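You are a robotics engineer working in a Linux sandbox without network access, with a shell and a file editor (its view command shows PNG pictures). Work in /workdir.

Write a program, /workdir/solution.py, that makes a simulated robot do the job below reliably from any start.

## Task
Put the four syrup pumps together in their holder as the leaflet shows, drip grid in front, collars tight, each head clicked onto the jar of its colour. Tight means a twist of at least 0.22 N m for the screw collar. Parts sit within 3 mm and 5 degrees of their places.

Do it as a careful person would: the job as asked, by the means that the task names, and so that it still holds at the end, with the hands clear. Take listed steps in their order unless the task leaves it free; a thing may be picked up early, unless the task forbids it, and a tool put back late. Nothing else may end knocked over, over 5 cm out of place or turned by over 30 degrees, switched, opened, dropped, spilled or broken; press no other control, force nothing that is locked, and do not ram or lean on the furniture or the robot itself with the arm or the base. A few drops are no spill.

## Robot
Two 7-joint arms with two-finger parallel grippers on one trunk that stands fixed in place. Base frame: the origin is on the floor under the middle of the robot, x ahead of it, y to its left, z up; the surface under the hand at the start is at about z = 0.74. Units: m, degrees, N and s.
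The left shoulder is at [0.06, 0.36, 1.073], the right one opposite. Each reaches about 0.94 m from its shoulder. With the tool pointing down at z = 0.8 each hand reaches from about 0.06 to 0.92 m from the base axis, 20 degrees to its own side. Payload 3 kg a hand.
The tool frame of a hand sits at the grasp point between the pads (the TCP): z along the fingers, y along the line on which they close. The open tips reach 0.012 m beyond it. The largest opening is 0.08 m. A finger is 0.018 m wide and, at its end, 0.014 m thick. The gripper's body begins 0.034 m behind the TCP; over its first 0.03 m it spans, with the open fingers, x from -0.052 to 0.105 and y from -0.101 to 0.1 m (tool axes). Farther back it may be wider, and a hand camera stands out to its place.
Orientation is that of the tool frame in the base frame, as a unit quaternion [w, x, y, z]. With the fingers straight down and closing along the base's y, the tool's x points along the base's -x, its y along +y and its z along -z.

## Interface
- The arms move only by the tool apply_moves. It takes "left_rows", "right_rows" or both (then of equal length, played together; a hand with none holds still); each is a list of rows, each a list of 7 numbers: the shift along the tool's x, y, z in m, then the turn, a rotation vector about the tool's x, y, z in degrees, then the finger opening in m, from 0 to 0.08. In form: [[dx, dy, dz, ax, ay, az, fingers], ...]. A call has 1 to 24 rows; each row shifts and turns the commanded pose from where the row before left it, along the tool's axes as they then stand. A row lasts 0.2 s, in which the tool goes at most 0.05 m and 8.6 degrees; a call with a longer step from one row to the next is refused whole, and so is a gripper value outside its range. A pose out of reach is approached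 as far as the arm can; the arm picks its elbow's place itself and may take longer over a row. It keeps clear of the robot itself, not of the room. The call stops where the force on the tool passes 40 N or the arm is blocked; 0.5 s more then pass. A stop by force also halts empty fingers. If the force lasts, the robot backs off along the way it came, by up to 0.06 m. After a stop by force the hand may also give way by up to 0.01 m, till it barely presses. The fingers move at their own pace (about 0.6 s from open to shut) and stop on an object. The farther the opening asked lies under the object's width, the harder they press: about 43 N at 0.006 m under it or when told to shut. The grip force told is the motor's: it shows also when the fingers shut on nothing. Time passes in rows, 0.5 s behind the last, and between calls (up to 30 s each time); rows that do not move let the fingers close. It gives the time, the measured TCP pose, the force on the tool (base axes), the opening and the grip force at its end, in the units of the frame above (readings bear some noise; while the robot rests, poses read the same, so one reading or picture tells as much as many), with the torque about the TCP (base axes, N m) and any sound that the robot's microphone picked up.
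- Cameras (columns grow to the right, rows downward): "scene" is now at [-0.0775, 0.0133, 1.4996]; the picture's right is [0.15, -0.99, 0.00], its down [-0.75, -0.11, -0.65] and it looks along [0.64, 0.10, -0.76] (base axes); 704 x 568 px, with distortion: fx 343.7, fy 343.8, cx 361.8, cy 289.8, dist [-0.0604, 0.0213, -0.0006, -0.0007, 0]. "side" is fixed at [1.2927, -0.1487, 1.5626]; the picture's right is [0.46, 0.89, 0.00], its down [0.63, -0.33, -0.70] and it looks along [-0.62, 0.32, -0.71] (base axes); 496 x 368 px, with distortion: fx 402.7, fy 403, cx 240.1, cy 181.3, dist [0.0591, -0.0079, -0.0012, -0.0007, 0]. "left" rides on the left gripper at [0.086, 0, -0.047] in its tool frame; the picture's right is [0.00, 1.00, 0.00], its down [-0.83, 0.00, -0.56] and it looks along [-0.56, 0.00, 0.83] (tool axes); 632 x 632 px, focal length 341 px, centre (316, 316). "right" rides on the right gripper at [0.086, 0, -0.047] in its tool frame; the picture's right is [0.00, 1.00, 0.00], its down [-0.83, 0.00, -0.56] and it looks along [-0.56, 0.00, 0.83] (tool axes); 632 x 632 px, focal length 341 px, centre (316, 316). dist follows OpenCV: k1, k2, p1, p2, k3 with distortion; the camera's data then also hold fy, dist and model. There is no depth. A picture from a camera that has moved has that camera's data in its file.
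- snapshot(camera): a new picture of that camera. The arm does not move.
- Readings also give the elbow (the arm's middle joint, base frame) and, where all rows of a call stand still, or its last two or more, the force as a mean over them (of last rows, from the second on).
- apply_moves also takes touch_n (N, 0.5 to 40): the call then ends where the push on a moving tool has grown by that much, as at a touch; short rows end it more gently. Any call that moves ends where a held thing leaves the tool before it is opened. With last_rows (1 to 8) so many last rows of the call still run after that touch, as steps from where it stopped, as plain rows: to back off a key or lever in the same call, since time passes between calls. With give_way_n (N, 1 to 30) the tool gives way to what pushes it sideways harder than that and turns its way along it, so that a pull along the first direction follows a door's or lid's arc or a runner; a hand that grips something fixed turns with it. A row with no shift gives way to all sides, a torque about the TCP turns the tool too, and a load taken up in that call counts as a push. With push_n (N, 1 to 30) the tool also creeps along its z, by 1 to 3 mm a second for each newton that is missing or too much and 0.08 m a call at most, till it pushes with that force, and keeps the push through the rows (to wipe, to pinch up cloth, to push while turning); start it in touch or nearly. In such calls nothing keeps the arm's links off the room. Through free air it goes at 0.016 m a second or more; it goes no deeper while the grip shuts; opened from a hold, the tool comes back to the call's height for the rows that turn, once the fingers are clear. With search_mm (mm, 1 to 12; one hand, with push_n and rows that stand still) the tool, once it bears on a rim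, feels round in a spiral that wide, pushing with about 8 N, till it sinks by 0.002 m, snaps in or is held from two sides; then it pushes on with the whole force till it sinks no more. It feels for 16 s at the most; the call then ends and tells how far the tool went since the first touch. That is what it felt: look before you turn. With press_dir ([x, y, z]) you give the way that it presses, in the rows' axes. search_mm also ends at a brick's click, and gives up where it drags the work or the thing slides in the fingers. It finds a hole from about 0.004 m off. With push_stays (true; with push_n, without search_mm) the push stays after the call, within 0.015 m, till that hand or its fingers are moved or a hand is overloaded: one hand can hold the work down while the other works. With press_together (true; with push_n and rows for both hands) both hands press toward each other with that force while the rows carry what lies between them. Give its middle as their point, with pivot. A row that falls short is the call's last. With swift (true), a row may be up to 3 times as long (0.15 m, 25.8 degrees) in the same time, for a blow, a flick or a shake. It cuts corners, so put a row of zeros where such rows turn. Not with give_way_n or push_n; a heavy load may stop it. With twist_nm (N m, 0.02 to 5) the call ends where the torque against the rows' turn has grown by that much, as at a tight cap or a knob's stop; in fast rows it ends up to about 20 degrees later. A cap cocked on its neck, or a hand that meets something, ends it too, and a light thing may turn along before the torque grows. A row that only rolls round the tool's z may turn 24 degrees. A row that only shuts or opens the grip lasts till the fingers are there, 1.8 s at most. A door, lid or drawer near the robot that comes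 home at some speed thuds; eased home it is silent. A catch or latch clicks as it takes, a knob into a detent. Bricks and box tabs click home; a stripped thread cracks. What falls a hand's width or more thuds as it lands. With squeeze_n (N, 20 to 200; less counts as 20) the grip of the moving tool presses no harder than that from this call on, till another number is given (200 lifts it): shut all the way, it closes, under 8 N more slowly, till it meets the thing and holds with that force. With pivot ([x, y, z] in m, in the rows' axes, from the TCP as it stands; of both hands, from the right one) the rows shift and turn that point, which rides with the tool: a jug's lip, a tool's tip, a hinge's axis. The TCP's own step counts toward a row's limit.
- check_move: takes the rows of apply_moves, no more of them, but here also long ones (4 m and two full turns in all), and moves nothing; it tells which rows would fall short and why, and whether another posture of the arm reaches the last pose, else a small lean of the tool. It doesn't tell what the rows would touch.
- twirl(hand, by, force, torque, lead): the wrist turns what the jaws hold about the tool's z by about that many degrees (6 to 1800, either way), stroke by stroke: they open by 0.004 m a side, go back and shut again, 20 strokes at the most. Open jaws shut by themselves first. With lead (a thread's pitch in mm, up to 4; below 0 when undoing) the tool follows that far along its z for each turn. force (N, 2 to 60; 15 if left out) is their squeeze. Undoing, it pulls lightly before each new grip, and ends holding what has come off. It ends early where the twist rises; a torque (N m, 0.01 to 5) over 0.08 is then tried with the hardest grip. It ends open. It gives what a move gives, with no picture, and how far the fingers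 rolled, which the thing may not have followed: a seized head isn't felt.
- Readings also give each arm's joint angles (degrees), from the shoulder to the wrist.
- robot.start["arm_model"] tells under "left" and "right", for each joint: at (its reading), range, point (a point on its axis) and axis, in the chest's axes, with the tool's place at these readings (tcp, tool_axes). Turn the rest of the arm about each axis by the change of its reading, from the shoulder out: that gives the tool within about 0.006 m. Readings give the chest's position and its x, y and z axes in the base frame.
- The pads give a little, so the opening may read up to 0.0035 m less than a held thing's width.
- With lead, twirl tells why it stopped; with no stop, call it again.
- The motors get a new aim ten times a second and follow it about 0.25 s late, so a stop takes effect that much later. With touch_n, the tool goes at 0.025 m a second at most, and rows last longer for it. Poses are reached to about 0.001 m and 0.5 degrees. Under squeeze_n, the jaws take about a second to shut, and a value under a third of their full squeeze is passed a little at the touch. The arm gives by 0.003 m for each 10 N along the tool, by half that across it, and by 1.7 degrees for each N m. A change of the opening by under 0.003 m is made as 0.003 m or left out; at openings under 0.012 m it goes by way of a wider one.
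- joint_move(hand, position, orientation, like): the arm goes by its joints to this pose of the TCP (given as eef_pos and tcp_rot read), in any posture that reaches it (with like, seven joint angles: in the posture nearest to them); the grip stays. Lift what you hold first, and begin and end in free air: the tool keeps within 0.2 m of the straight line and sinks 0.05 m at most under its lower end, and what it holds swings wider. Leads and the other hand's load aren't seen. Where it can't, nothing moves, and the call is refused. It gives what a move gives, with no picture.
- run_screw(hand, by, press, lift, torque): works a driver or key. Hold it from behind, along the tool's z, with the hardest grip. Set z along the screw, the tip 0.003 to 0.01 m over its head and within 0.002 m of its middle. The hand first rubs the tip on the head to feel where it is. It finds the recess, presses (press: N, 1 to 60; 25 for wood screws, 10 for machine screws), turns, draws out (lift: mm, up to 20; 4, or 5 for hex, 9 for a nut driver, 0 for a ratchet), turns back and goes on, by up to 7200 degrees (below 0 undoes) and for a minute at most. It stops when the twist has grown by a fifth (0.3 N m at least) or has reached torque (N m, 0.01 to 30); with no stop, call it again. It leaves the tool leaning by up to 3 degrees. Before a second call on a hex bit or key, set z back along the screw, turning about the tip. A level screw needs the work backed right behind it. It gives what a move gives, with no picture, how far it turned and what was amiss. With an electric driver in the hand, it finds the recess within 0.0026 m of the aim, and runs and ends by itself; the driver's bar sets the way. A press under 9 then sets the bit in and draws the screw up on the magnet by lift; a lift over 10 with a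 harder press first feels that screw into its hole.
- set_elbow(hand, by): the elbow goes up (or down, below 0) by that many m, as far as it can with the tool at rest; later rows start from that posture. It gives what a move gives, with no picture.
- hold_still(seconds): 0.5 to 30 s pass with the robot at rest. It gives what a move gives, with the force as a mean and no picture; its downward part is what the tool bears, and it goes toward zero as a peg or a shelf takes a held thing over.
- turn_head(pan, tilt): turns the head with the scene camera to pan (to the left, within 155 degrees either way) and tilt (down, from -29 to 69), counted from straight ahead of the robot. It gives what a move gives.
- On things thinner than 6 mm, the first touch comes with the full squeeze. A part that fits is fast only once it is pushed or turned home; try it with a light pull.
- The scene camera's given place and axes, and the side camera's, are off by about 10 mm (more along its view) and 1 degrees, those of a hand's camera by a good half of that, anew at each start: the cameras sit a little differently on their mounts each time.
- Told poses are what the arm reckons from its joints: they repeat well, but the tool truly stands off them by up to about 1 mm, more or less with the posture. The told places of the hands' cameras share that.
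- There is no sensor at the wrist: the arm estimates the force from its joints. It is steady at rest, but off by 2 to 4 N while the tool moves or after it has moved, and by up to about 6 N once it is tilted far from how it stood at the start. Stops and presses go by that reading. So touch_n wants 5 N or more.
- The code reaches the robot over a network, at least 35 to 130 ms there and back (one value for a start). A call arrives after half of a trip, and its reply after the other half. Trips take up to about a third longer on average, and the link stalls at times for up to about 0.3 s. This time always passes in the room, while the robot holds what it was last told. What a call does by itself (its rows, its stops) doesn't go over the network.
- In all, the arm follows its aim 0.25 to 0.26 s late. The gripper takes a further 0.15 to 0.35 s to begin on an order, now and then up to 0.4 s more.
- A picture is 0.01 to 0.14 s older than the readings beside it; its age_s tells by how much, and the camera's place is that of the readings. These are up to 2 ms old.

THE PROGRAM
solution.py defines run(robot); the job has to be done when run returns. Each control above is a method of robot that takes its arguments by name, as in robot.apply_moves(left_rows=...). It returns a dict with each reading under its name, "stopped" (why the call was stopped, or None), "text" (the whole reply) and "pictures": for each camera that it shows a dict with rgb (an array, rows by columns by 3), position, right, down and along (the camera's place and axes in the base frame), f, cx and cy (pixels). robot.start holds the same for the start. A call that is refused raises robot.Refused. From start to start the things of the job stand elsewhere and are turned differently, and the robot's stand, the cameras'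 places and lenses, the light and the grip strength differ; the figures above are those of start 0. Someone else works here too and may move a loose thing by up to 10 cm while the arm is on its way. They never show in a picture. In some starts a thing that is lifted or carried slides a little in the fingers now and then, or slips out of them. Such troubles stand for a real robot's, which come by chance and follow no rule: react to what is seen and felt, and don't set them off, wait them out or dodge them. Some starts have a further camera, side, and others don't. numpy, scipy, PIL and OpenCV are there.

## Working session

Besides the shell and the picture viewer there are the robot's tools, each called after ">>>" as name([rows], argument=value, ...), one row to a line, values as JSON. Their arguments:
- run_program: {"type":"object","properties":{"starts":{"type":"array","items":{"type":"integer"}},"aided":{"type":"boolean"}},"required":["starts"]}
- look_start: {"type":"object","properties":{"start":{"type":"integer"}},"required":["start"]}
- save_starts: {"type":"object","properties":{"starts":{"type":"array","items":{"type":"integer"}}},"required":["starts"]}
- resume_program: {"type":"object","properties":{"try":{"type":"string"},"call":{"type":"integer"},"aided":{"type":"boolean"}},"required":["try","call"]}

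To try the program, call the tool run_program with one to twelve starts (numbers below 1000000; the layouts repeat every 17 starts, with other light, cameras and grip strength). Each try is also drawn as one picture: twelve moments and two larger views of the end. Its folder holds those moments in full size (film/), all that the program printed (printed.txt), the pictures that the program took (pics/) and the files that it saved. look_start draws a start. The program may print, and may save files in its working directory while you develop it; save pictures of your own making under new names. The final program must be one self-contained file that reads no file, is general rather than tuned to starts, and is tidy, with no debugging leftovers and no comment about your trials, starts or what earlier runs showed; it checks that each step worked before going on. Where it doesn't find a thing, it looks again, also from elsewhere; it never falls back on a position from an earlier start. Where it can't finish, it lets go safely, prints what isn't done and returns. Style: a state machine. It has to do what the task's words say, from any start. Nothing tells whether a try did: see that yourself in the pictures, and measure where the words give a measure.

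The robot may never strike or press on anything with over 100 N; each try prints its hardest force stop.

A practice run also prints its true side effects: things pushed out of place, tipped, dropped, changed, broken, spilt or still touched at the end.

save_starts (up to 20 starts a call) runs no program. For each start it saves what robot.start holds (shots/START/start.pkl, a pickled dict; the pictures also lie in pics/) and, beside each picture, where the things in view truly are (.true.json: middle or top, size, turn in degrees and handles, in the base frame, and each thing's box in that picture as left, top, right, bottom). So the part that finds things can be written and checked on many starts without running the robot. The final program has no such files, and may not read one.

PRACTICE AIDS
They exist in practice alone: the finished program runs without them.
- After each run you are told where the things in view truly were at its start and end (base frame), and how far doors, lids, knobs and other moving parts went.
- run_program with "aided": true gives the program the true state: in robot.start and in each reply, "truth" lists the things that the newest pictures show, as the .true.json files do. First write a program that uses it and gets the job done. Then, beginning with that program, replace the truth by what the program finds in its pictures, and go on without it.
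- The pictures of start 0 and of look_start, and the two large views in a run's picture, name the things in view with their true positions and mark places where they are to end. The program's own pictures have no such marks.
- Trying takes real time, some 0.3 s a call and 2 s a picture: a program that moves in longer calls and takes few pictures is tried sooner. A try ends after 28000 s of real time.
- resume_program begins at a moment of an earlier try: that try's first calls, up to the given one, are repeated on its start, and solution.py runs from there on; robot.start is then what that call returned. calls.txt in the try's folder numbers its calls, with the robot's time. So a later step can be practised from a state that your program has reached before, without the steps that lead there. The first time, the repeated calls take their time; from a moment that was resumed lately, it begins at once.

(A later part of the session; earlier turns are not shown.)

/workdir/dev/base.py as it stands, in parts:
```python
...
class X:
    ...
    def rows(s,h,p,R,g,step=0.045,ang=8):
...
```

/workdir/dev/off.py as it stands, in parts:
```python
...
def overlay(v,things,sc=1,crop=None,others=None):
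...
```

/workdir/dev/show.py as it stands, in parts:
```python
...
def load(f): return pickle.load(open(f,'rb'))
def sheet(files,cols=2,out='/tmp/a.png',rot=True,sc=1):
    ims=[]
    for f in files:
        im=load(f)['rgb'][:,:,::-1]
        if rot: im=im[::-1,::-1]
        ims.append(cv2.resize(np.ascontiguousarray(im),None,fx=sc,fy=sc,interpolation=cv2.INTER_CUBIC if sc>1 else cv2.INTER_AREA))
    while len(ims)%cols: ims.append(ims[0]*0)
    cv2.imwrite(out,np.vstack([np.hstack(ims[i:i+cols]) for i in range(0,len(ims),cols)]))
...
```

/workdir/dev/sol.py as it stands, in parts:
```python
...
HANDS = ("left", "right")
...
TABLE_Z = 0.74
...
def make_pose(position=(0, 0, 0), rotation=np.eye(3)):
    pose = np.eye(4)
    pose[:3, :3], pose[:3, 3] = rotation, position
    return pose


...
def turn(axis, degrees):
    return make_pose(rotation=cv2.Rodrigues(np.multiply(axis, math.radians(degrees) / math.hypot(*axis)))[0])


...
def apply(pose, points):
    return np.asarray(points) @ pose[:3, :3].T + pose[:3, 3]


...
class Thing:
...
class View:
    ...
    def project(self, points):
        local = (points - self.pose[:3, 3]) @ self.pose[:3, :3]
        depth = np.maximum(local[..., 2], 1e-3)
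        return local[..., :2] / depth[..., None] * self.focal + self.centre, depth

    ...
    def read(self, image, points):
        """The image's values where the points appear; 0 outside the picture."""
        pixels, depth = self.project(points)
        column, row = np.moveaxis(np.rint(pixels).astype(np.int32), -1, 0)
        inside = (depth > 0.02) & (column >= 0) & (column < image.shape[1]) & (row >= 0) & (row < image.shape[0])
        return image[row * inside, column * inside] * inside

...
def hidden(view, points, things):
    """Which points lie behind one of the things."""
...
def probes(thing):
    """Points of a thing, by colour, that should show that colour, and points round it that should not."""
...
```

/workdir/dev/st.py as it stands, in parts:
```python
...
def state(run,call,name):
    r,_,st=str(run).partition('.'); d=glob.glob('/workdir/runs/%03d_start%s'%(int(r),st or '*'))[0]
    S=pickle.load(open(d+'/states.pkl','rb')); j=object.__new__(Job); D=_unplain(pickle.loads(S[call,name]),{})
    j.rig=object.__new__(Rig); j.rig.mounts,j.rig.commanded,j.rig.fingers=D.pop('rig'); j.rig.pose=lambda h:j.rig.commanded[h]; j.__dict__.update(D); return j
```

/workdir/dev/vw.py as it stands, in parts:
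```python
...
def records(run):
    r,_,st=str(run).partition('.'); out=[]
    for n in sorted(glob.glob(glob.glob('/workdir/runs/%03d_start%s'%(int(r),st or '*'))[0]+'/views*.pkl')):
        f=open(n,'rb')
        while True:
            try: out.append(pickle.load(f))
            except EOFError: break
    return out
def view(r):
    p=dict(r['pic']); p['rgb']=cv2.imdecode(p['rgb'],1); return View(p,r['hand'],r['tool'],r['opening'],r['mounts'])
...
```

>>> run_program(starts=[44,56,57,58,59,65,63,66,67,68,69,70])

```text
start 44: the program ran to its end; ended at 1530 s after 651 calls; force stops 1, the hardest at 40 N; side effects: none; picture: runs/043_start44/film.png
truly, at the start (base frame, m): drip grid middle [0.755, 0.15, 0.75], turned -90.0 degrees; strawberry syrup jar middle [0.866, 0.436, 0.792], turned 15.0 degrees; pump body middle [0.46, 0.011, 0.752], turned 173.0 degrees; pineapple syrup jar middle [0.73, 0.403, 0.792], turned 58.0 degrees; pump body middle [0.653, -0.068, 0.758], turned 103.0 degrees; mint syrup jar middle [0.823, 0.568, 0.792], turned 105.0 degrees; pump body middle [0.755, -0.28, 0.758], turned 100.0 degrees; grape syrup jar middle [0.723, 0.494, 0.792], turned -83.0 degrees; pump body middle [0.797, -0.387, 0.752], turned -108.0 degrees; screw collar middle [0.583, -0.077, 0.749], turned -63.0 degrees; red pump head middle [0.46, 0.419, 0.754], turned -70.0 degrees; screw collar middle [0.524, -0.171, 0.749], turned -156.0 degrees; yellow pump head middle [0.619, 0.603, 0.754], turned -76.0 degrees; screw collar middle [0.526, -0.329, 0.749], turned 37.0 degrees; green pump head middle [0.493, 0.291, 0.754], turned -110.0 degrees; screw collar middle [0.679, -0.28, 0.749], turned -89.0 degrees
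truly, at the end (base frame, m): drip grid middle [0.584, 0.149, 0.754], turned -90.0 degrees; strawberry syrup jar middle [0.654, 0.285, 0.796], turned 90.0 degrees; pump body middle [0.655, 0.015, 0.825], turned -146.0 degrees; pineapple syrup jar middle [0.654, 0.195, 0.796], turned 90.0 degrees; pump body middle [0.655, 0.284, 0.825], turned 20.0 degrees; mint syrup jar middle [0.655, 0.105, 0.796], turned 91.0 degrees; pump body middle [0.654, 0.194, 0.825], turned 86.0 degrees; grape syrup jar middle [0.655, 0.015, 0.796], turned -89.0 degrees; pump body middle [0.656, 0.105, 0.825], turned 49.0 degrees; screw collar middle [0.654, 0.285, 0.844], turned -65.0 degrees; red pump head middle [0.633, 0.284, 0.894], turned -90.0 degrees; screw collar middle [0.655, 0.015, 0.844], turned -157.0 degrees; yellow pump head middle [0.632, 0.194, 0.893], turned -90.0 degrees; screw collar middle [0.655, 0.105, 0.844], turned 32.0 degrees; green pump head middle [0.634, 0.106, 0.893], turned -90.0 degrees; screw collar middle [0.654, 0.195, 0.844], turned -121.0 degrees
The four pumps stand finished in their holder.
calls 651 t 1530 real 2577 cpu 232

start 56: the program ran to its end; ended at 2123 s after 1085 calls; force stops 2, the hardest at 40 N; side effects: none; picture: runs/043_start56/film.png
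truly, at the start (base frame, m): drip grid middle [0.753, 0.16, 0.75], turned -98.0 degrees; strawberry syrup jar middle [0.772, 0.44, 0.792], turned -67.0 degrees; pump body middle [0.713, -0.056, 0.752], turned -97.0 degrees; pineapple syrup jar middle [0.662, 0.412, 0.792], turned 3.0 degrees; pump body middle [0.867, -0.169, 0.752], turned -80.0 degrees; mint syrup jar middle [0.797, 0.545, 0.792], turned -97.0 degrees; pump body middle [0.598, 0.011, 0.758], turned -4.0 degrees; grape syrup jar middle [0.665, 0.496, 0.792], turned 94.0 degrees; pump body middle [0.757, -0.295, 0.752], turned 134.0 degrees; screw collar middle [0.582, -0.078, 0.749], turned -173.0 degrees; red pump head middle [0.477, 0.395, 0.754], turned -93.0 degrees; screw collar middle [0.454, -0.122, 0.749], turned -98.0 degrees; yellow pump head middle [0.532, 0.59, 0.754], turned 66.0 degrees; screw collar middle [0.517, -0.228, 0.749], turned -117.0 degrees; green pump head middle [0.495, 0.331, 0.754], turned -102.0 degrees; screw collar middle [0.649, -0.308, 0.749], turned -92.0 degrees
truly, at the end (base frame, m): drip grid middle [0.585, 0.149, 0.754], turned -90.0 degrees; strawberry syrup jar middle [0.655, 0.284, 0.796], turned -89.0 degrees; pump body middle [0.656, 0.105, 0.825], turned -50.0 degrees; pineapple syrup jar middle [0.655, 0.195, 0.796], turned 1.0 degrees; pump body middle [0.655, 0.194, 0.825], turned 106.0 degrees; mint syrup jar middle [0.655, 0.105, 0.796], turned -89.0 degrees; pump body middle [0.655, 0.284, 0.825], turned -91.0 degrees; grape syrup jar middle [0.655, 0.015, 0.796], turned 90.0 degrees; pump body middle [0.655, 0.016, 0.825], turned -117.0 degrees; screw collar middle [0.655, 0.195, 0.844], turned -175.0 degrees; red pump head middle [0.633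, 0.284, 0.894], turned -90.0 degrees; screw collar middle [0.655, 0.015, 0.844], turned -105.0 degrees; yellow pump head middle [0.633, 0.195, 0.894], turned -90.0 degrees; screw collar middle [0.655, 0.105, 0.844], turned -118.0 degrees; green pump head middle [0.634, 0.105, 0.894], turned -90.0 degrees; screw collar middle [0.655, 0.284, 0.844], turned -146.0 degrees
carry: the hand was stopped: stopped in row 8 (left hand): the held thing left the tool; the commanded pose is now the measured one
settle: the hand was stopped: stopped in row 22 (right hand): the force on the tool passed its limit at 40 N (the readings are from after the stop); the commanded pose is now the measured one
carry: the hand was stopped: stopped in row 4 (right hand): the held thing left the tool; the commanded pose is now the measured one
fit: the collar does not go home
carry: the hand was stopped: stopped in row 4 (right hand): the held thing left the tool; the commanded pose is now the measured one
carry: the collar cannot be brought there as it is held
The four pumps stand finished in their holder.
calls 1085 t 2123 real 3180 cpu 195

start 57: the program ran to its end; ended at 1523 s after 693 calls; force stops 1, the hardest at 40 N; side effects: none; picture: runs/043_start57/film.png
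truly, at the start (base frame, m): drip grid middle [0.772, 0.135, 0.75], turned -97.0 degrees; strawberry syrup jar middle [0.765, 0.403, 0.792], turned 167.0 degrees; pump body middle [0.627, -0.102, 0.753], turned -91.0 degrees; pineapple syrup jar middle [0.679, 0.377, 0.792], turned -89.0 degrees; pump body middle [0.579, 0.074, 0.756], turned 159.0 degrees; mint syrup jar middle [0.767, 0.5, 0.792], turned -75.0 degrees; pump body middle [0.787, -0.354, 0.752], turned -115.0 degrees; grape syrup jar middle [0.677, 0.496, 0.792], turned -70.0 degrees; pump body middle [0.552, -0.044, 0.763], turned -39.0 degrees; screw collar middle [0.553, -0.132, 0.749], turned -127.0 degrees; red pump head middle [0.453, 0.301, 0.754], turned -67.0 degrees; screw collar middle [0.473, -0.17, 0.749], turned -117.0 degrees; yellow pump head middle [0.579, 0.565, 0.754], turned -88.0 degrees; screw collar middle [0.543, -0.345, 0.749], turned -102.0 degrees; green pump head middle [0.499, 0.233, 0.754], turned -103.0 degrees; screw collar middle [0.655, -0.376, 0.749], turned -94.0 degrees
truly, at the end (base frame, m): drip grid middle [0.584, 0.099, 0.754], turned -90.0 degrees; strawberry syrup jar middle [0.656, 0.235, 0.796], turned -179.0 degrees; pump body middle [0.655, 0.144, 0.825], turned -145.0 degrees; pineapple syrup jar middle [0.655, 0.144, 0.796], turned -90.0 degrees; pump body middle [0.655, 0.234, 0.825], turned -153.0 degrees; mint syrup jar middle [0.655, 0.055, 0.796], turned -89.0 degrees; grape syrup jar middle [0.655, -0.035, 0.796], turned -91.0 degrees; pump body middle [0.655, 0.055, 0.825], turned 5.0 degrees; screw collar middle [0.655, -0.035, 0.844], turned -134.0 degrees; red pump head middle [0.633, 0.235, 0.894], turned -90.0 degrees; screw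 collar middle [0.655, 0.055, 0.844], turned -117.0 degrees; yellow pump head middle [0.633, 0.144, 0.893], turned -90.0 degrees; screw collar middle [0.656, 0.235, 0.844], turned 132.0 degrees; green pump head middle [0.633, 0.055, 0.894], turned -91.0 degrees; screw collar middle [0.655, 0.144, 0.844], turned -99.0 degrees; purple pump head middle [0.634, -0.035, 0.893], turned -89.0 degrees
The four pumps stand finished in their holder.
calls 693 t 1523 real 2282 cpu 102

start 58: the program ran to its end; ended at 1811 s after 865 calls; force stops 0; side effects: none; picture: runs/043_start58/film.png
truly, at the start (base frame, m): drip grid middle [0.752, 0.006, 0.75], turned -89.0 degrees; strawberry syrup jar middle [0.79, 0.235, 0.792], turned 72.0 degrees; pump body middle [0.49, 0.014, 0.752], turned 167.0 degrees; pineapple syrup jar middle [0.77, 0.318, 0.792], turned -83.0 degrees; pump body middle [0.467, -0.26, 0.752], turned 116.0 degrees; mint syrup jar middle [0.801, 0.475, 0.792], turned -53.0 degrees; pump body middle [0.833, -0.025, 0.752], turned -17.0 degrees; grape syrup jar middle [0.684, 0.404, 0.792], turned -92.0 degrees; pump body middle [0.828, -0.31, 0.752], turned 17.0 degrees; screw collar middle [0.573, -0.152, 0.749], turned 69.0 degrees; red pump head middle [0.474, 0.289, 0.754], turned -54.0 degrees; screw collar middle [0.593, -0.309, 0.749], turned 27.0 degrees; yellow pump head middle [0.464, 0.447, 0.754], turned -63.0 degrees; screw collar middle [0.524, -0.433, 0.749], turned 147.0 degrees; green pump head middle [0.628, 0.295, 0.754], turned -81.0 degrees; screw collar middle [0.605, -0.393, 0.749], turned -89.0 degrees
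truly, at the end (base frame, m): drip grid middle [0.585, 0.049, 0.754], turned -90.0 degrees; strawberry syrup jar middle [0.656, 0.185, 0.796], turned 90.0 degrees; pump body middle [0.655, 0.004, 0.825], turned -149.0 degrees; pineapple syrup jar middle [0.656, 0.094, 0.796], turned -90.0 degrees; pump body middle [0.655, -0.086, 0.825], turned -129.0 degrees; mint syrup jar middle [0.655, 0.004, 0.796], turned -90.0 degrees; pump body middle [0.656, 0.185, 0.825], turned -94.0 degrees; grape syrup jar middle [0.655, -0.086, 0.796], turned -90.0 degrees; pump body middle [0.656, 0.094, 0.825], turned 102.0 degrees; screw collar middle [0.655, -0.086, 0.844], turned 62.0 degrees; red pump head middle [0.634, 0.185, 0.893], turned -91.0 degrees; screw collar middle [0.656, 0.185, 0.844], turned 7.0 degrees; yellow pump head middle [0.634, 0.094, 0.894], turned -90.0 degrees; screw collar middle [0.656, 0.094, 0.844], turned 140.0 degrees; green pump head middle [0.633, 0.004, 0.894], turned -90.0 degrees; screw collar middle [0.655, 0.004, 0.844], turned -95.0 degrees
carry: the hand was stopped: stopped in row 7 (left hand): the held thing left the tool; the commanded pose is now the measured one
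carry: the hand was stopped: stopped in row 6 (right hand): the held thing left the tool; the commanded pose is now the measured one
The four pumps stand finished in their holder.
calls 865 t 1811 real 2773 cpu 168

start 59: the program ran to its end; ended at 1639 s after 801 calls; force stops 0; side effects: none; picture: runs/043_start59/film.png
truly, at the start (base frame, m): drip grid middle [0.538, 0.048, 0.75], turned 95.0 degrees; strawberry syrup jar middle [0.479, -0.24, 0.792], turned 103.0 degrees; pump body middle [0.673, 0.581, 0.752], turned 76.0 degrees; pineapple syrup jar middle [0.586, -0.175, 0.792], turned 85.0 degrees; pump body middle [0.919, 0.454, 0.752], turned -7.0 degrees; mint syrup jar middle [0.477, -0.372, 0.792], turned 128.0 degrees; pump body middle [0.493, 0.49, 0.752], turned -12.0 degrees; grape syrup jar middle [0.578, -0.325, 0.792], turned 84.0 degrees; pump body middle [0.72, 0.188, 0.758], turned -171.0 degrees; screw collar middle [0.758, 0.261, 0.749], turned -6.0 degrees; red pump head middle [0.705, -0.262, 0.754], turned 73.0 degrees; screw collar middle [0.848, 0.266, 0.749], turned 87.0 degrees; yellow pump head middle [0.722, -0.39, 0.754], turned 66.0 degrees; screw collar middle [0.73, 0.356, 0.749], turned -117.0 degrees; green pump head middle [0.805, -0.157, 0.754], turned -145.0 degrees; screw collar middle [0.665, 0.474, 0.749], turned 96.0 degrees
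truly, at the end (base frame, m): drip grid middle [0.716, 0.051, 0.754], turned 90.0 degrees; strawberry syrup jar middle [0.645, -0.084, 0.796], turned 91.0 degrees; pump body middle [0.645, 0.185, 0.825], turned -75.0 degrees; pineapple syrup jar middle [0.645, 0.005, 0.796], turned 91.0 degrees; pump body middle [0.646, -0.084, 0.825], turned -78.0 degrees; mint syrup jar middle [0.646, 0.096, 0.796], turned 90.0 degrees; pump body middle [0.645, 0.096, 0.825], turned -41.0 degrees; grape syrup jar middle [0.645, 0.185, 0.796], turned 90.0 degrees; pump body middle [0.646, 0.005, 0.825], turned 105.0 degrees; screw collar middle [0.646, 0.096, 0.844], turned 2.0 degrees; red pump head middle [0.668, -0.084, 0.894], turned 91.0 degrees; screw collar middle [0.645, 0.005, 0.844], turned 80.0 degrees; yellow pump head middle [0.668, 0.005, 0.894], turned 90.0 degrees; screw collar middle [0.645, 0.185, 0.844], turned -110.0 degrees; green pump head middle [0.667, 0.096, 0.894], turned 90.0 degrees; screw collar middle [0.645, -0.084, 0.844], turned 91.0 degrees
pick: the yellow jar is no longer where it was
pick: the body is no longer where it was
pick: the body is no longer where it was
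The four pumps stand finished in their holder.
calls 801 t 1638 real 2583 cpu 166

start 65: the program ran to its end; ended at 1540 s after 671 calls; force stops 0; side effects: none; picture: runs/043_start65/film.png
truly, at the start (base frame, m): drip grid middle [0.567, -0.082, 0.75], turned 93.0 degrees; strawberry syrup jar middle [0.487, -0.257, 0.792], turned 96.0 degrees; pump body middle [0.655, 0.181, 0.753], turned 112.0 degrees; pineapple syrup jar middle [0.569, -0.323, 0.792], turned 101.0 degrees; pump body middle [0.482, 0.217, 0.752], turned -173.0 degrees; mint syrup jar middle [0.42, -0.413, 0.792], turned 60.0 degrees; pump body middle [0.852, 0.31, 0.752], turned -162.0 degrees; grape syrup jar middle [0.594, -0.444, 0.792], turned 74.0 degrees; pump body middle [0.709, 0.092, 0.758], turned 172.0 degrees; screw collar middle [0.753, 0.21, 0.749], turned -35.0 degrees; red pump head middle [0.827, -0.348, 0.754], turned 97.0 degrees; screw collar middle [0.728, 0.328, 0.749], turned 104.0 degrees; yellow pump head middle [0.857, -0.505, 0.754], turned 83.0 degrees; screw collar middle [0.617, 0.452, 0.749], turned 173.0 degrees; green pump head middle [0.697, -0.329, 0.754], turned 63.0 degrees; screw collar middle [0.712, 0.411, 0.749], turned 97.0 degrees
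truly, at the end (base frame, m): drip grid middle [0.716, -0.051, 0.754], turned 90.0 degrees; strawberry syrup jar middle [0.645, -0.184, 0.796], turned 91.0 degrees; pump body middle [0.645, -0.184, 0.825], turned 82.0 degrees; pineapple syrup jar middle [0.646, -0.095, 0.796], turned 90.0 degrees; pump body middle [0.645, -0.005, 0.825], turned -180.0 degrees; mint syrup jar middle [0.645, -0.005, 0.796], turned 91.0 degrees; pump body middle [0.645, 0.085, 0.825], turned 174.0 degrees; grape syrup jar middle [0.645, 0.085, 0.796], turned 89.0 degrees; pump body middle [0.645, -0.095, 0.825], turned 166.0 degrees; screw collar middle [0.645, 0.085, 0.844], turned -43.0 degrees; red pump head middle [0.667, -0.184, 0.894], turned 90.0 degrees; screw collar middle [0.645, -0.005, 0.844], turned 99.0 degrees; yellow pump head middle [0.667, -0.095, 0.894], turned 90.0 degrees; screw collar middle [0.645, -0.184, 0.844], turned 168.0 degrees; green pump head middle [0.667, -0.005, 0.894], turned 90.0 degrees; screw collar middle [0.646, -0.095, 0.844], turned 90.0 degrees
The four pumps stand finished in their holder.
calls 671 t 1540 real 2463 cpu 158

start 63: the program ran to its end; ended at 1536 s after 680 calls; force stops 0; side effects: none; picture: runs/043_start63/film.png
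truly, at the start (base frame, m): drip grid middle [0.73, 0.117, 0.75], turned -91.0 degrees; strawberry syrup jar middle [0.752, 0.412, 0.792], turned -82.0 degrees; pump body middle [0.705, -0.318, 0.752], turned -51.0 degrees; pineapple syrup jar middle [0.675, 0.41, 0.792], turned -94.0 degrees; pump body middle [0.909, -0.179, 0.752], turned 144.0 degrees; mint syrup jar middle [0.817, 0.538, 0.792], turned -105.0 degrees; pump body middle [0.763, -0.293, 0.752], turned 10.0 degrees; grape syrup jar middle [0.668, 0.49, 0.792], turned -80.0 degrees; pump body middle [0.5, -0.37, 0.752], turned 87.0 degrees; screw collar middle [0.492, -0.08, 0.749], turned -143.0 degrees; red pump head middle [0.472, 0.371, 0.754], turned -104.0 degrees; screw collar middle [0.507, -0.165, 0.749], turned -21.0 degrees; yellow pump head middle [0.615, 0.604, 0.754], turned 90.0 degrees; screw collar middle [0.454, -0.248, 0.749], turned 82.0 degrees; green pump head middle [0.579, 0.409, 0.754], turned -123.0 degrees; screw collar middle [0.596, -0.209, 0.749], turned -98.0 degrees
truly, at the end (base frame, m): drip grid middle [0.584, 0.15, 0.754], turned -90.0 degrees; strawberry syrup jar middle [0.656, 0.285, 0.796], turned -89.0 degrees; pump body middle [0.655, 0.105, 0.825], turned 63.0 degrees; pineapple syrup jar middle [0.656, 0.194, 0.796], turned -90.0 degrees; pump body middle [0.655, 0.194, 0.825], turned 135.0 degrees; mint syrup jar middle [0.655, 0.105, 0.796], turned -89.0 degrees; grape syrup jar middle [0.655, 0.015, 0.796], turned -90.0 degrees; pump body middle [0.656, 0.285, 0.825], turned 116.0 degrees; screw collar middle [0.655, 0.015, 0.844], turned -155.0 degrees; red pump head middle [0.634, 0.285, 0.893], turned -89.0 degrees; screw collar middle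 [0.655, 0.105, 0.844], turned -22.0 degrees; yellow pump head middle [0.633, 0.195, 0.893], turned -91.0 degrees; screw collar middle [0.656, 0.194, 0.844], turned 75.0 degrees; green pump head middle [0.633, 0.105, 0.894], turned -90.0 degrees; screw collar middle [0.656, 0.285, 0.844], turned -61.0 degrees; purple pump head middle [0.633, 0.014, 0.894], turned -90.0 degrees
pick: the collar is no longer where it was
The four pumps stand finished in their holder.
calls 680 t 1536 real 2499 cpu 134

start 66: the program ran to its end; ended at 1486 s after 701 calls; force stops 0; side effects: none; picture: runs/043_start66/film.png
truly, at the start (base frame, m): drip grid middle [0.802, 0.003, 0.75], turned -91.0 degrees; strawberry syrup jar middle [0.811, 0.272, 0.792], turned -109.0 degrees; pump body middle [0.464, -0.035, 0.752], turned 44.0 degrees; pineapple syrup jar middle [0.723, 0.264, 0.792], turned -101.0 degrees; pump body middle [0.882, -0.317, 0.752], turned -17.0 degrees; mint syrup jar middle [0.893, 0.373, 0.792], turned -66.0 degrees; pump body middle [0.61, -0.363, 0.753], turned 114.0 degrees; grape syrup jar middle [0.725, 0.35, 0.792], turned -92.0 degrees; pump body middle [0.808, -0.52, 0.758], turned 58.0 degrees; screw collar middle [0.566, -0.238, 0.749], turned -155.0 degrees; red pump head middle [0.553, 0.313, 0.754], turned -103.0 degrees; screw collar middle [0.537, -0.316, 0.749], turned -110.0 degrees; yellow pump head middle [0.716, 0.453, 0.754], turned 76.0 degrees; screw collar middle [0.614, -0.477, 0.749], turned 93.0 degrees; green pump head middle [0.519, 0.167, 0.754], turned -101.0 degrees; screw collar middle [0.751, -0.467, 0.749], turned -87.0 degrees
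truly, at the end (base frame, m): drip grid middle [0.634, 0.0, 0.754], turned -90.0 degrees; strawberry syrup jar middle [0.705, 0.135, 0.796], turned -89.0 degrees; pump body middle [0.706, -0.135, 0.825], turned -56.0 degrees; pineapple syrup jar middle [0.706, 0.045, 0.796], turned -90.0 degrees; pump body middle [0.705, 0.134, 0.825], turned 49.0 degrees; mint syrup jar middle [0.706, -0.045, 0.796], turned -90.0 degrees; pump body middle [0.706, -0.045, 0.825], turned 122.0 degrees; grape syrup jar middle [0.705, -0.135, 0.796], turned -89.0 degrees; pump body middle [0.706, 0.045, 0.825], turned 34.0 degrees; screw collar middle [0.706, -0.045, 0.844], turned -164.0 degrees; red pump head middle [0.683, 0.134, 0.893], turned -90.0 degrees; screw collar middle [0.705, 0.135, 0.844], turned 109.0 degrees; yellow pump head middle [0.684, 0.046, 0.893], turned -91.0 degrees; screw collar middle [0.706, 0.045, 0.844], turned 91.0 degrees; green pump head middle [0.684, -0.045, 0.893], turned -90.0 degrees; screw collar middle [0.705, -0.135, 0.844], turned -93.0 degrees
pick: the collar is no longer where it was
The four pumps stand finished in their holder.
calls 701 t 1486 real 2411 cpu 116

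start 67: the program ran to its end; ended at 1955 s after 993 calls; force stops 0; side effects: none; picture: runs/043_start67/film.png
truly, at the start (base frame, m): drip grid middle [0.734, -0.085, 0.75], turned -89.0 degrees; strawberry syrup jar middle [0.831, 0.186, 0.792], turned -11.0 degrees; pump body middle [0.443, -0.326, 0.752], turned -149.0 degrees; pineapple syrup jar middle [0.715, 0.15, 0.792], turned -65.0 degrees; pump body middle [0.463, -0.118, 0.753], turned -80.0 degrees; mint syrup jar middle [0.754, 0.313, 0.792], turned -83.0 degrees; pump body middle [0.609, -0.588, 0.755], turned -175.0 degrees; grape syrup jar middle [0.671, 0.234, 0.792], turned -95.0 degrees; pump body middle [0.432, -0.542, 0.752], turned -158.0 degrees; screw collar middle [0.534, -0.286, 0.749], turned -27.0 degrees; red pump head middle [0.447, 0.175, 0.754], turned -82.0 degrees; screw collar middle [0.558, -0.374, 0.749], turned 41.0 degrees; yellow pump head middle [0.563, 0.393, 0.754], turned -33.0 degrees; screw collar middle [0.606, -0.506, 0.749], turned -102.0 degrees; green pump head middle [0.519, 0.083, 0.754], turned -115.0 degrees; screw collar middle [0.723, -0.51, 0.749], turned -83.0 degrees
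truly, at the end (base frame, m): drip grid middle [0.583, -0.05, 0.754], turned 90.0 degrees; strawberry syrup jar middle [0.655, 0.084, 0.796], turned -179.0 degrees; pump body middle [0.655, 0.085, 0.825], turned -89.0 degrees; pineapple syrup jar middle [0.655, -0.006, 0.796], turned -90.0 degrees; pump body middle [0.656, -0.184, 0.825], turned -77.0 degrees; mint syrup jar middle [0.655, -0.096, 0.796], turned -90.0 degrees; pump body middle [0.655, -0.006, 0.825], turned 147.0 degrees; grape syrup jar middle [0.656, -0.184, 0.796], turned -90.0 degrees; pump body middle [0.655, -0.096, 0.825], turned 71.0 degrees; screw collar middle [0.655, 0.084, 0.844], turned -33.0 degrees; red pump head middle [0.633, 0.085, 0.893], turned -91.0 degrees; screw collar middle [0.655, -0.006, 0.844], turned 39.0 degrees; yellow pump head middle [0.633, -0.006, 0.894], turned -91.0 degrees; screw collar middle [0.655, -0.096, 0.844], turned -112.0 degrees; green pump head middle [0.633, -0.096, 0.894], turned -90.0 degrees; screw collar middle [0.656, -0.184, 0.844], turned -91.0 degrees
carry: the hand was stopped: stopped in row 5 (right hand): the held thing left the tool; the commanded pose is now the measured one
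carry: the hand was stopped: stopped in row 6 (right hand): the held thing left the tool; the commanded pose is now the measured one
pick: the grid is not seen between the fingers
carry: the hand was stopped: stopped in row 4 (left hand): the held thing left the tool; the commanded pose is now the measured one
pick: the green jar is no longer where it was
pick: the hand was stopped: stopped in row 5 (right hand): the held thing left the tool; the commanded pose is now the measured one
The four pumps stand finished in their holder.
calls 993 t 1955 real 2953 cpu 170

start 68: the program ran to its end; ended at 1615 s after 755 calls; force stops 0; side effects: none; picture: runs/043_start68/film.png
truly, at the start (base frame, m): drip grid middle [0.845, 0.101, 0.75], turned -90.0 degrees; strawberry syrup jar middle [0.873, 0.317, 0.792], turned -109.0 degrees; pump body middle [0.839, -0.003, 0.771], turned -76.0 degrees; pineapple syrup jar middle [0.786, 0.358, 0.792], turned -68.0 degrees; pump body middle [0.689, 0.235, 0.759], turned 174.0 degrees; mint syrup jar middle [0.899, 0.531, 0.792], turned -57.0 degrees; pump body middle [0.468, -0.155, 0.752], turned 83.0 degrees; grape syrup jar middle [0.794, 0.478, 0.792], turned -76.0 degrees; pump body middle [0.697, 0.017, 0.757], turned -3.0 degrees; screw collar middle [0.583, -0.036, 0.749], turned 47.0 degrees; red pump head middle [0.634, 0.42, 0.754], turned -85.0 degrees; screw collar middle [0.613, -0.13, 0.749], turned -1.0 degrees; yellow pump head middle [0.779, 0.586, 0.754], turned -100.0 degrees; screw collar middle [0.596, -0.286, 0.749], turned -79.0 degrees; green pump head middle [0.655, 0.337, 0.754], turned -86.0 degrees; screw collar middle [0.677, -0.25, 0.749], turned -80.0 degrees
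truly, at the end (base frame, m): drip grid middle [0.685, 0.099, 0.754], turned -90.0 degrees; strawberry syrup jar middle [0.756, 0.234, 0.796], turned 180.0 degrees; pump body middle [0.755, 0.054, 0.825], turned -13.0 degrees; pineapple syrup jar middle [0.756, 0.144, 0.796], turned -90.0 degrees; pump body middle [0.756, 0.235, 0.825], turned -164.0 degrees; mint syrup jar middle [0.754, 0.054, 0.796], turned -90.0 degrees; pump body middle [0.755, -0.035, 0.825], turned 63.0 degrees; grape syrup jar middle [0.755, -0.035, 0.796], turned -89.0 degrees; pump body middle [0.756, 0.144, 0.825], turned -72.0 degrees; screw collar middle [0.754, 0.054, 0.844], turned 44.0 degrees; red pump head middle [0.734, 0.235, 0.893], turned -90.0 degrees; screw collar middle [0.756, 0.144, 0.844], turned -9.0 degrees; yellow pump head middle [0.734, 0.144, 0.893], turned -89.0 degrees; screw collar middle [0.755, -0.035, 0.844], turned -86.0 degrees; green pump head middle [0.733, 0.054, 0.894], turned -91.0 degrees; screw collar middle [0.756, 0.234, 0.844], turned -174.0 degrees
pick: the purple jar is no longer where it was
The four pumps stand finished in their holder.
calls 755 t 1614 real 2529 cpu 101

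start 69: the program ran to its end; ended at 1830 s after 876 calls; force stops 2, the hardest at 40 N; side effects: none; picture: runs/043_start69/film.png
truly, at the start (base frame, m): drip grid middle [0.801, 0.041, 0.75], turned -95.0 degrees; strawberry syrup jar middle [0.801, 0.275, 0.792], turned -98.0 degrees; pump body middle [0.802, -0.195, 0.752], turned 99.0 degrees; pineapple syrup jar middle [0.722, 0.273, 0.792], turned -92.0 degrees; pump body middle [0.718, 0.05, 0.777], turned -59.0 degrees; mint syrup jar middle [0.838, 0.419, 0.792], turned -106.0 degrees; pump body middle [0.936, -0.288, 0.752], turned -90.0 degrees; grape syrup jar middle [0.739, 0.367, 0.792], turned -83.0 degrees; pump body middle [0.776, -0.407, 0.752], turned 78.0 degrees; screw collar middle [0.602, -0.239, 0.749], turned -30.0 degrees; red pump head middle [0.62, 0.308, 0.754], turned 78.0 degrees; screw collar middle [0.603, -0.37, 0.749], turned -11.0 degrees; yellow pump head middle [0.739, 0.462, 0.754], turned -67.0 degrees; screw collar middle [0.64, -0.456, 0.749], turned 87.0 degrees; green pump head middle [0.563, 0.218, 0.754], turned -48.0 degrees; screw collar middle [0.681, -0.436, 0.749], turned -10.0 degrees
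truly, at the end (base frame, m): drip grid middle [0.634, -0.001, 0.754], turned -90.0 degrees; strawberry syrup jar middle [0.706, 0.135, 0.796], turned -90.0 degrees; pump body middle [0.704, -0.135, 0.825], turned 54.0 degrees; pineapple syrup jar middle [0.705, 0.045, 0.796], turned -89.0 degrees; pump body middle [0.706, -0.045, 0.825], turned 177.0 degrees; mint syrup jar middle [0.706, -0.045, 0.796], turned 180.0 degrees; pump body middle [0.706, 0.134, 0.825], turned 58.0 degrees; grape syrup jar middle [0.705, -0.136, 0.796], turned -90.0 degrees; pump body middle [0.705, 0.045, 0.825], turned 77.0 degrees; screw collar middle [0.705, -0.136, 0.844], turned -34.0 degrees; red pump head middle [0.684, 0.134, 0.893], turned -90.0 degrees; screw collar middle [0.706, -0.045, 0.844], turned -23.0 degrees; yellow pump head middle [0.683, 0.045, 0.893], turned -90.0 degrees; screw collar middle [0.705, 0.045, 0.844], turned 81.0 degrees; green pump head middle [0.684, -0.045, 0.893], turned -90.0 degrees; screw collar middle [0.706, 0.135, 0.844], turned -18.0 degrees
settle: the hand was stopped: stopped in row 15 (right hand): the force on the tool passed its limit at 40 N (the readings are from after the stop); the commanded pose is now the measured one
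carry: the hand was stopped: stopped in row 1 (left hand): the held thing left the tool; the commanded pose is now the measured one
carry: the hand was stopped: stopped in row 13 (left hand): the held thing left the tool; the commanded pose is now the measured one
The green jar is not in its seat.
The four pumps stand finished in their holder.
calls 876 t 1830 real 2972 cpu 201

start 70: the program ran to its end; ended at 208 s after 115 calls; force stops 0; side effects: none; picture: runs/043_start70/film.png
truly, at the start (base frame, m): drip grid middle [0.749, 0.044, 0.75], turned -94.0 degrees; strawberry syrup jar middle [0.755, 0.302, 0.792], turned -104.0 degrees; pump body middle [0.512, -0.024, 0.752], turned 154.0 degrees; pineapple syrup jar middle [0.667, 0.311, 0.792], turned -103.0 degrees; pump body middle [0.571, -0.024, 0.758], turned 159.0 degrees; mint syrup jar middle [0.865, 0.365, 0.792], turned -68.0 degrees; pump body middle [0.397, -0.193, 0.752], turned 111.0 degrees; grape syrup jar middle [0.687, 0.426, 0.792], turned -86.0 degrees; pump body middle [0.484, -0.455, 0.752], turned 141.0 degrees; screw collar middle [0.55, -0.181, 0.749], turned 172.0 degrees; red pump head middle [0.471, 0.307, 0.754], turned -112.0 degrees; screw collar middle [0.484, -0.28, 0.749], turned -60.0 degrees; yellow pump head middle [0.553, 0.53, 0.754], turned -130.0 degrees; screw collar middle [0.569, -0.311, 0.749], turned -122.0 degrees; green pump head middle [0.47, 0.231, 0.754], turned -103.0 degrees; screw collar middle [0.657, -0.414, 0.749], turned -33.0 degrees
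truly, at the end (base frame, m): drip grid middle [0.749, 0.044, 0.75], turned -94.0 degrees; strawberry syrup jar middle [0.755, 0.302, 0.792], turned -104.0 degrees; pump body middle [0.512, -0.024, 0.752], turned 154.0 degrees; pineapple syrup jar middle [0.667, 0.311, 0.792], turned -103.0 degrees; pump body middle [0.571, -0.024, 0.758], turned 159.0 degrees; mint syrup jar middle [0.865, 0.365, 0.792], turned -68.0 degrees; pump body middle [0.397, -0.193, 0.752], turned 111.0 degrees; grape syrup jar middle [0.687, 0.426, 0.792], turned -86.0 degrees; pump body middle [0.484, -0.455, 0.752], turned 141.0 degrees; screw collar middle [0.55, -0.181, 0.749], turned 172.0 degrees; red pump head middle [0.471, 0.307, 0.754], turned -112.0 degrees; screw collar middle [0.484, -0.28, 0.749], turned -60.0 degrees; yellow pump head middle [0.553, 0.53, 0.754], turned -130.0 degrees; screw collar middle [0.569, -0.311, 0.749], turned -122.0 degrees; green pump head middle [0.47, 0.231, 0.754], turned -103.0 degrees; screw collar middle [0.657, -0.414, 0.749], turned -33.0 degrees
No grid can be taken.
Not done: grid not fitted, red jar not fitted, yellow jar not fitted, green jar not fitted, purple jar not fitted, body not fitted, body not fitted, body not fitted, body not fitted, collar not fitted, collar not fitted, collar not fitted, collar not fitted, red head not fitted, yellow head not fitted, green head not fitted, purple head not fitted
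calls 115 t 208 real 1038 cpu 460
```

```bash
cd /workdir/dev; grep "find" ../runs/043_start70/log.txt | cut -c1-150 | head -18; grep -H "passed its limit" ../runs/043_*/log.txt | grep -v TROUBLE | cut -c1-130; python - <<'E'
from vw import *
ims=[]; pt=np.array((0.749,0.044,0.75))
R=[r for r in records('43.70')]; mo=R[-1]['mounts']; R=R[:18]
for r in R: r['mounts']=mo
g=Thing('grid',make_pose((0.749,0.044,0.74))@turn(Z,-4))
V=sorted([(np.linalg.norm(view(r).project(pt)[0]-316),k) for k,r in enumerate(R)])[:3]
for _,k in V: ims.append(overlay(view(R[k]),[g],1,(pt,230)))
sheet(ims,3)
E
```

```text
37   # find holder [(0.79, 0.657, 0.051, 0.74, 0)]
37   # find leaflet []
37   # find stand []
37   # find red jar [(0.67, 0.756, 0.303, 0.74, 0)]
37   # find yellow jar [(0.68, 0.668, 0.312, 0.74, 0)]
37   # find green jar [(0.65, 0.866, 0.367, 0.74, 0)]
37   # find purple jar [(0.57, 0.688, 0.428, 0.74, 0)]
37   # find grid []
37   # find red head [(0.97, 0.492, 0.3, 0.74, 0)]
37   # find yellow head [(0.82, 0.57, 0.517, 0.74, 0)]
37   # find green head [(0.95, 0.493, 0.227, 0.74, 0)]
37   # find purple head [(0.9, 0.483, 0.435, 0.74, 0)]
37   # find collar []
37   # find body [(0.81, 0.516, -0.017, 0.753, 82)]
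74   # find leaflet []
74   # find stand []
74   # find grid []
74   # find collar []
../runs/043_start44/log.txt:605     apply l 10  [0.6563, 0.2839, 0.9201] [-0.5, -0.8, 0.2] 0.0 [-20, 22, 28, 116, -14, 45, -163] h
../runs/043_start56/log.txt:231     apply r 24  [0.588, 0.1591, 0.7758] [-1.5, 1.0, 1.2] 0.0397 [28, 60, 23, 73, -26, 52, -123] st
../runs/043_start56/log.txt:1004     apply l 10  [0.656, 0.2845, 0.9203] [1.3, -0.1, 0.8] 0.0009 [-12, 21, 20, 116, -10, 45, -166]
../runs/043_start57/log.txt:610     apply l 10  [0.6548, 0.233, 0.9201] [-2.2, -0.9, 2.9] 0.0101 [-21, 25, 35, 114, -19, 47, -155]
../runs/043_start69/log.txt:112     apply r 24  [0.6397, 0.0055, 0.7755] [0.1, 1.9, 0.3] 0.0398 [16, 50, 19, 92, -21, 42, 44] stop
../runs/043_start69/log.txt:832     apply r 10  [0.7049, -0.1358, 0.9203] [-2.1, 1.0, 1.4] 0.0099 [13, 33, 7, 95, -4, 52, 22] hear
```

View /tmp/a.png

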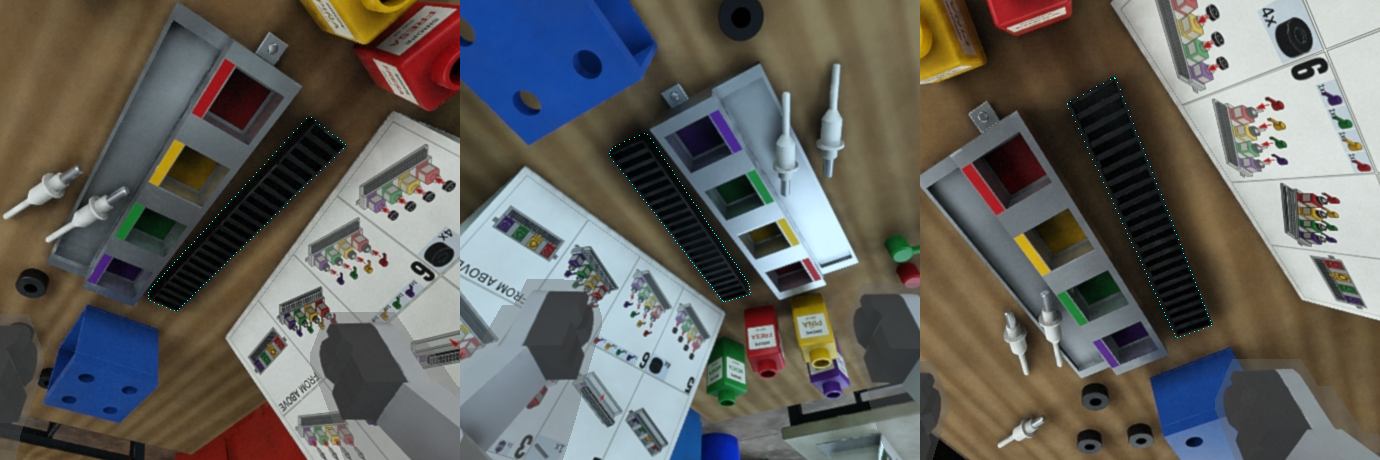

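```bash
cd /workdir/dev; cat ../src/c_calib.py; sed -n 128,170p ../src/f_rig.py; cat > w1.py <<'E'
from vw import *
seen=set(); out=[]
for d in sorted(glob.glob('/workdir/runs/0[234]*_start*'),reverse=True):
    st=int(d.split('start')[-1]); run='%d.%d'%(int(d.split('/')[-1][:3]),st)
    if st in seen: continue
    R=records(run)
    if not R or R[0]['call']>8 or len(R)<19: continue
    seen.add(st); out.append((run,R[:18],R[-1]['mounts'],[r for r in R if r['call']>37][0]['things']))
pickle.dump(out,open('/workdir/ds/first.pkl','wb')); print(len(out),sorted(seen))
E
python w1.py; python - <<'E'
from st import *
S=pickle.load(open('/workdir/runs/043_start70/states.pkl','rb')); k=list(S)[-1]; print(state('43.70',*k).table[:,0].min(0),state('43.70',*k).table[:,0].max(0))
E
```

```text
# ---------------------------------------------------------------- calibration

def match_features(views):
    """Rows of two views' numbers and of the rays, in their cameras' axes, to a feature in both."""
    sift, features, rows = cv2.SIFT_create(2000, contrastThreshold=0.015), [], [np.zeros((0, 8))]
    for number, view in enumerate(views):
        keys, marks = sift.detectAndCompute(cv2.cvtColor(view.rgb, cv2.COLOR_RGB2GRAY), view.free)
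        if len(keys) > 10:
            rays = np.c_[(np.array([key.pt for key in keys]) - 0.25 - view.centre) / view.focal, np.ones(len(keys))]
            features.append((number, rays, np.sqrt(marks / np.maximum(marks.sum(1, keepdims=True), 1))))
    for (i, rays_i, marks_i), (j, rays_j, marks_j) in itertools.combinations(features, 2):
        gaps = 1 - marks_i @ marks_j.T
        partner, (best, second) = gaps.argmin(1), np.partition(gaps, 1, axis=1)[:, :2].T
        good = (gaps.argmin(0)[partner] == np.arange(len(partner))) & (best < 0.64 * second)
        rows.append(np.c_[np.tile((i, j), (good.sum(), 1)), rays_i[good], rays_j[partner[good]]])
    return np.vstack(rows)


def sight_pads(views):
    """Where a camera has its hand's grasp point, in its own axes, from the open finger pads."""
    view = copy.copy(views[0])
    view.rgb = np.median([other.rgb for other in views], axis=0).astype(np.uint8)
    view.free = np.ones_like(view.free)
    fit = fit_outline(Thing("open pads"), view.tool, [view], [], (0.005,) * 3 + (0,) * 3, (0.004, 0.002, 0.001, 0.001))
    return apply(inverse(view.pose), fit.pose[:3, 3]) if fit.quality > 0.6 else None


def calibrate(views, mounts):
    """Finds how the hand cameras sit on their mounts: rays to the same feature must meet, and the
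    finger pads must appear where they are.  Gives the rays' typical miss in pixels."""
    told, sides = np.array([view.told for view in views]), [HANDS.index(view.hand) for view in views]
    own = {hand: [view for view in views if view.hand == hand] for hand in HANDS}

    def misses(values, pairs):
        poses = told @ np.array([twist(values[:6]), twist(values[6:])])[sides]
        first, second = poses[pairs[:, 0].astype(int)], poses[pairs[:, 1].astype(int)]
        a = np.einsum("nij,nj->ni", first[:, :3, :3], pairs[:, 2:5])
        b = np.einsum("nij,nj->ni", second[:, :3, :3], pairs[:, 5:])
        base, normal = second[:, :3, 3] - first[:, :3, 3], np.cross(a, b)
        size = np.maximum(np.linalg.norm(normal, axis=1), 1e-9)
        depths = np.array([np.sum(np.cross(base, ray) * normal, axis=1) / size ** 2 for ray in (a, b)])
        return np.sum(base * normal, axis=1) / size / np.maximum(np.hypot(*depths), 1e-3) * views[0].focal, depths

    def residuals(values, pairs, pads, width):
        miss = misses(values, pairs)[0] / width
        off = [apply(own[hand][0].told @ twist(mount), pads[hand]) - own[hand][0].tool[:3, 3]
               for hand, mount in zip(HANDS, values.reshape(2, 6)) if pads.get(hand) is not None]
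        return np.r_[np.sign(miss) * np.sqrt(np.log1p(miss ** 2)), values / 0.01, np.ravel(off) / 5e-5]

    pairs, values, pads = match_features(views), np.zeros(12), {}
    miss, depths = misses(values, pairs)
    pairs = pairs[(abs(miss) < 25) & (depths.min(0) > 0.1) & (depths.max(0) < 1.2)]
    for width in (5.0, 1.5, 0.7):
        values = least_squares(residuals, values, x_scale=0.01, args=(pairs, pads, width)).x
        mounts.update(zip(HANDS, (twist(values[:6]), twist(values[6:]))))
        for view in views:
            view.update()
        pads = {hand: sight_pads(own[hand]) for hand in HANDS} if width < 2 else {}
    return float(np.median(abs(misses(values, pairs)[0]))) if len(pairs) > 100 else math.inf
        self.call("set_elbow", hand=hand, by=float(by))
        self.sync(hand)

    def take_posture(self, hand, joints):
        """Brings an arm into another posture for the same pose of its hand."""
        with contextlib.suppress(Trouble):
            self.call("joint_move", hand=hand, position=self.readings[f"{hand}_eef_pos"],
                      orientation=self.readings[f"{hand}_tcp_rot"], like=np.degrees(joints).tolist())
        self.sync(hand)

    def twirl(self, hand, degrees, lead, torque):
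        """Turns a collar.  Tells how far the fingers rolled and whether the torque was reached."""
        self.call("twirl", hand=hand, by=degrees, force=15, torque=torque, lead=lead)
        self.sync(hand)
        self.fingers[hand] = self.opening(hand)
        return abs(self.readings["fingers rolled"]), self.told("rose to the torque")

    def look(self, *hands):
        self.call("hold_still", seconds=0.5)
        pictures = {hand: self.robot.snapshot(camera=hand)["pictures"][hand] for hand in hands}
        return [View(pictures[hand], hand, self.pose(hand), self.opening(hand), self.mounts) for hand in hands]

    def move_both(self, goals):
        ways = [list(paced([self.commanded[hand], goals[hand]], *EMPTY)) for hand in HANDS]
        for runs in itertools.zip_longest(*ways):
            self.play({hand: run for hand, run in zip(HANDS, runs) if run})

    def survey(self, offset):
        """Views of the whole table from overhead; the offset moves them back and outward."""
        self.fingers, views = dict.fromkeys(HANDS, 0.08), []
        self.move_both({hand: shift(z=max(0, OVERHEAD_Z - self.pose(hand)[2, 3])) @ self.pose(hand) for hand in HANDS})
        for x, y, *rest in SURVEY:
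            for hand in HANDS:
                self.sync(hand)
            self.move_both({hand: mirrored(hand, x - offset, y + offset, *rest) for hand in HANDS})
            views += self.look(*HANDS)
        return views
51 [0, 1, 2, 3, 5, 6, 7, 8, 9, 10, 11, 12, 13, 14, 15, 20, 32, 36, 37, 38, 39, 41, 42, 43, 44, 45, 46, 47, 48, 49, 50, 51, 52, 53, 54, 55, 56, 57, 58, 59, 60, 61, 62, 63, 64, 65, 66, 67, 68, 69, 70]
[ 0.26  -0.064] [1.08  0.696]
```

```bash
cd /workdir/dev; cat > w2.py <<'E'
from vw import *
D=pickle.load(open('/workdir/ds/first.pkl','rb')); rows=[]; ims=[]
G=np.array([(x,y,TABLE_Z) for x in np.arange(0.36,0.48,0.01) for y in np.arange(-0.5,0.5,0.01)])
for run,R,mo,T in D:
    K=[Thing(n,p) for n,p in T if p is not None]; lf=[k for k in K if k.name=='leaflet']
    for h in HANDS:
        V=[view(dict(r,mounts=mo)) for r in R if r['hand']==h]
        def col(P,hid=True):
            c=np.vstack([np.stack([v.read(v.rgb[...,k],p) for k in range(3)],1) for v in V for p in [P[(v.read(v.free,P)>0)&~hidden(v,P,[k for k in K if k.name!='leaflet'])]]]).astype(float)+.5
            return np.median(np.log(c[:,[0,2]]/c[:,1:2]),0),np.median(c[:,1])
        wood=col(G); leaf=col(apply(lf[0].pose,probes(lf[0])['white'][0])) if lf else (np.array([np.nan]*2),0)
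        c=np.vstack([v.rgb[560:620,a:b].reshape(-1,3) for v in V for a,b in((5,35),(597,627))]).astype(float)+.5
        fing=np.median(np.log(c[:,[0,2]]/c[:,1:2]),0),np.median(c[:,1])
        rows.append((float(run.split('.')[1]),h=='right',*wood[0],*leaf[0],*fing[0],wood[1],leaf[1],fing[1]))
        if run in('43.70',): ims.append(V[0].rgb)
A=np.array(rows); np.save('/tmp/w.npy',A); np.set_printoptions(precision=3,suppress=True,linewidth=150)
print('mean',np.nanmean(A,0)[2:],'\nstd',np.nanstd(A,0)[2:],'\nmin',np.nanmin(A,0)[2:],'\nmax',np.nanmax(A,0)[2:])
print('wood-leaf',np.nanstd(A[:,2:4]-A[:,4:6],0),'wood-fing',np.nanstd(A[:,2:4]-A[:,6:8],0),'leaf-fing',np.nanstd(A[:,4:6]-A[:,6:8],0))
print(A[np.argsort(A[:,2])][[0,1,2,3,-3,-2,-1]]); sheet(ims,2)
E
python w2.py
```

```text
mean [  0.249  -0.347   0.028  -0.003  -0.005   0.034  92.176 171.123 154.412] 
std [ 0.04   0.04   0.033  0.028  0.039  0.03  10.239 30.707 25.918] 
min [ 0.09  -0.445 -0.061 -0.078 -0.145 -0.049 69.5    0.    84.5  ] 
max [  0.352  -0.234   0.125   0.081   0.084   0.117 127.5   237.5   244.5  ]
wood-leaf [0.007 0.015] wood-fing [0.018 0.021] leaf-fing [0.016 0.012]
[[ 70.      1.      0.09   -0.28      nan     nan  -0.145   0.085  99.5     0.    189.5  ]
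 [ 20.      1.      0.153  -0.234  -0.061   0.081  -0.087   0.117  92.5   176.5   145.5  ]
 [ 13.      0.      0.16   -0.325  -0.056   0.017  -0.096   0.068 106.5   190.5   170.5  ]
 [ 44.      0.      0.178  -0.263  -0.05    0.074  -0.077   0.107  86.5   144.5   149.5  ]
 [  2.      1.      0.325  -0.393   0.095  -0.041   0.069   0.     88.5   179.5   151.5  ]
 [ 68.      0.      0.329  -0.408   0.103  -0.057   0.047   0.    112.5   202.5   173.5  ]
 [ 58.      0.      0.352  -0.409   0.125  -0.052   0.084  -0.006  85.5   161.5   168.5  ]]
```

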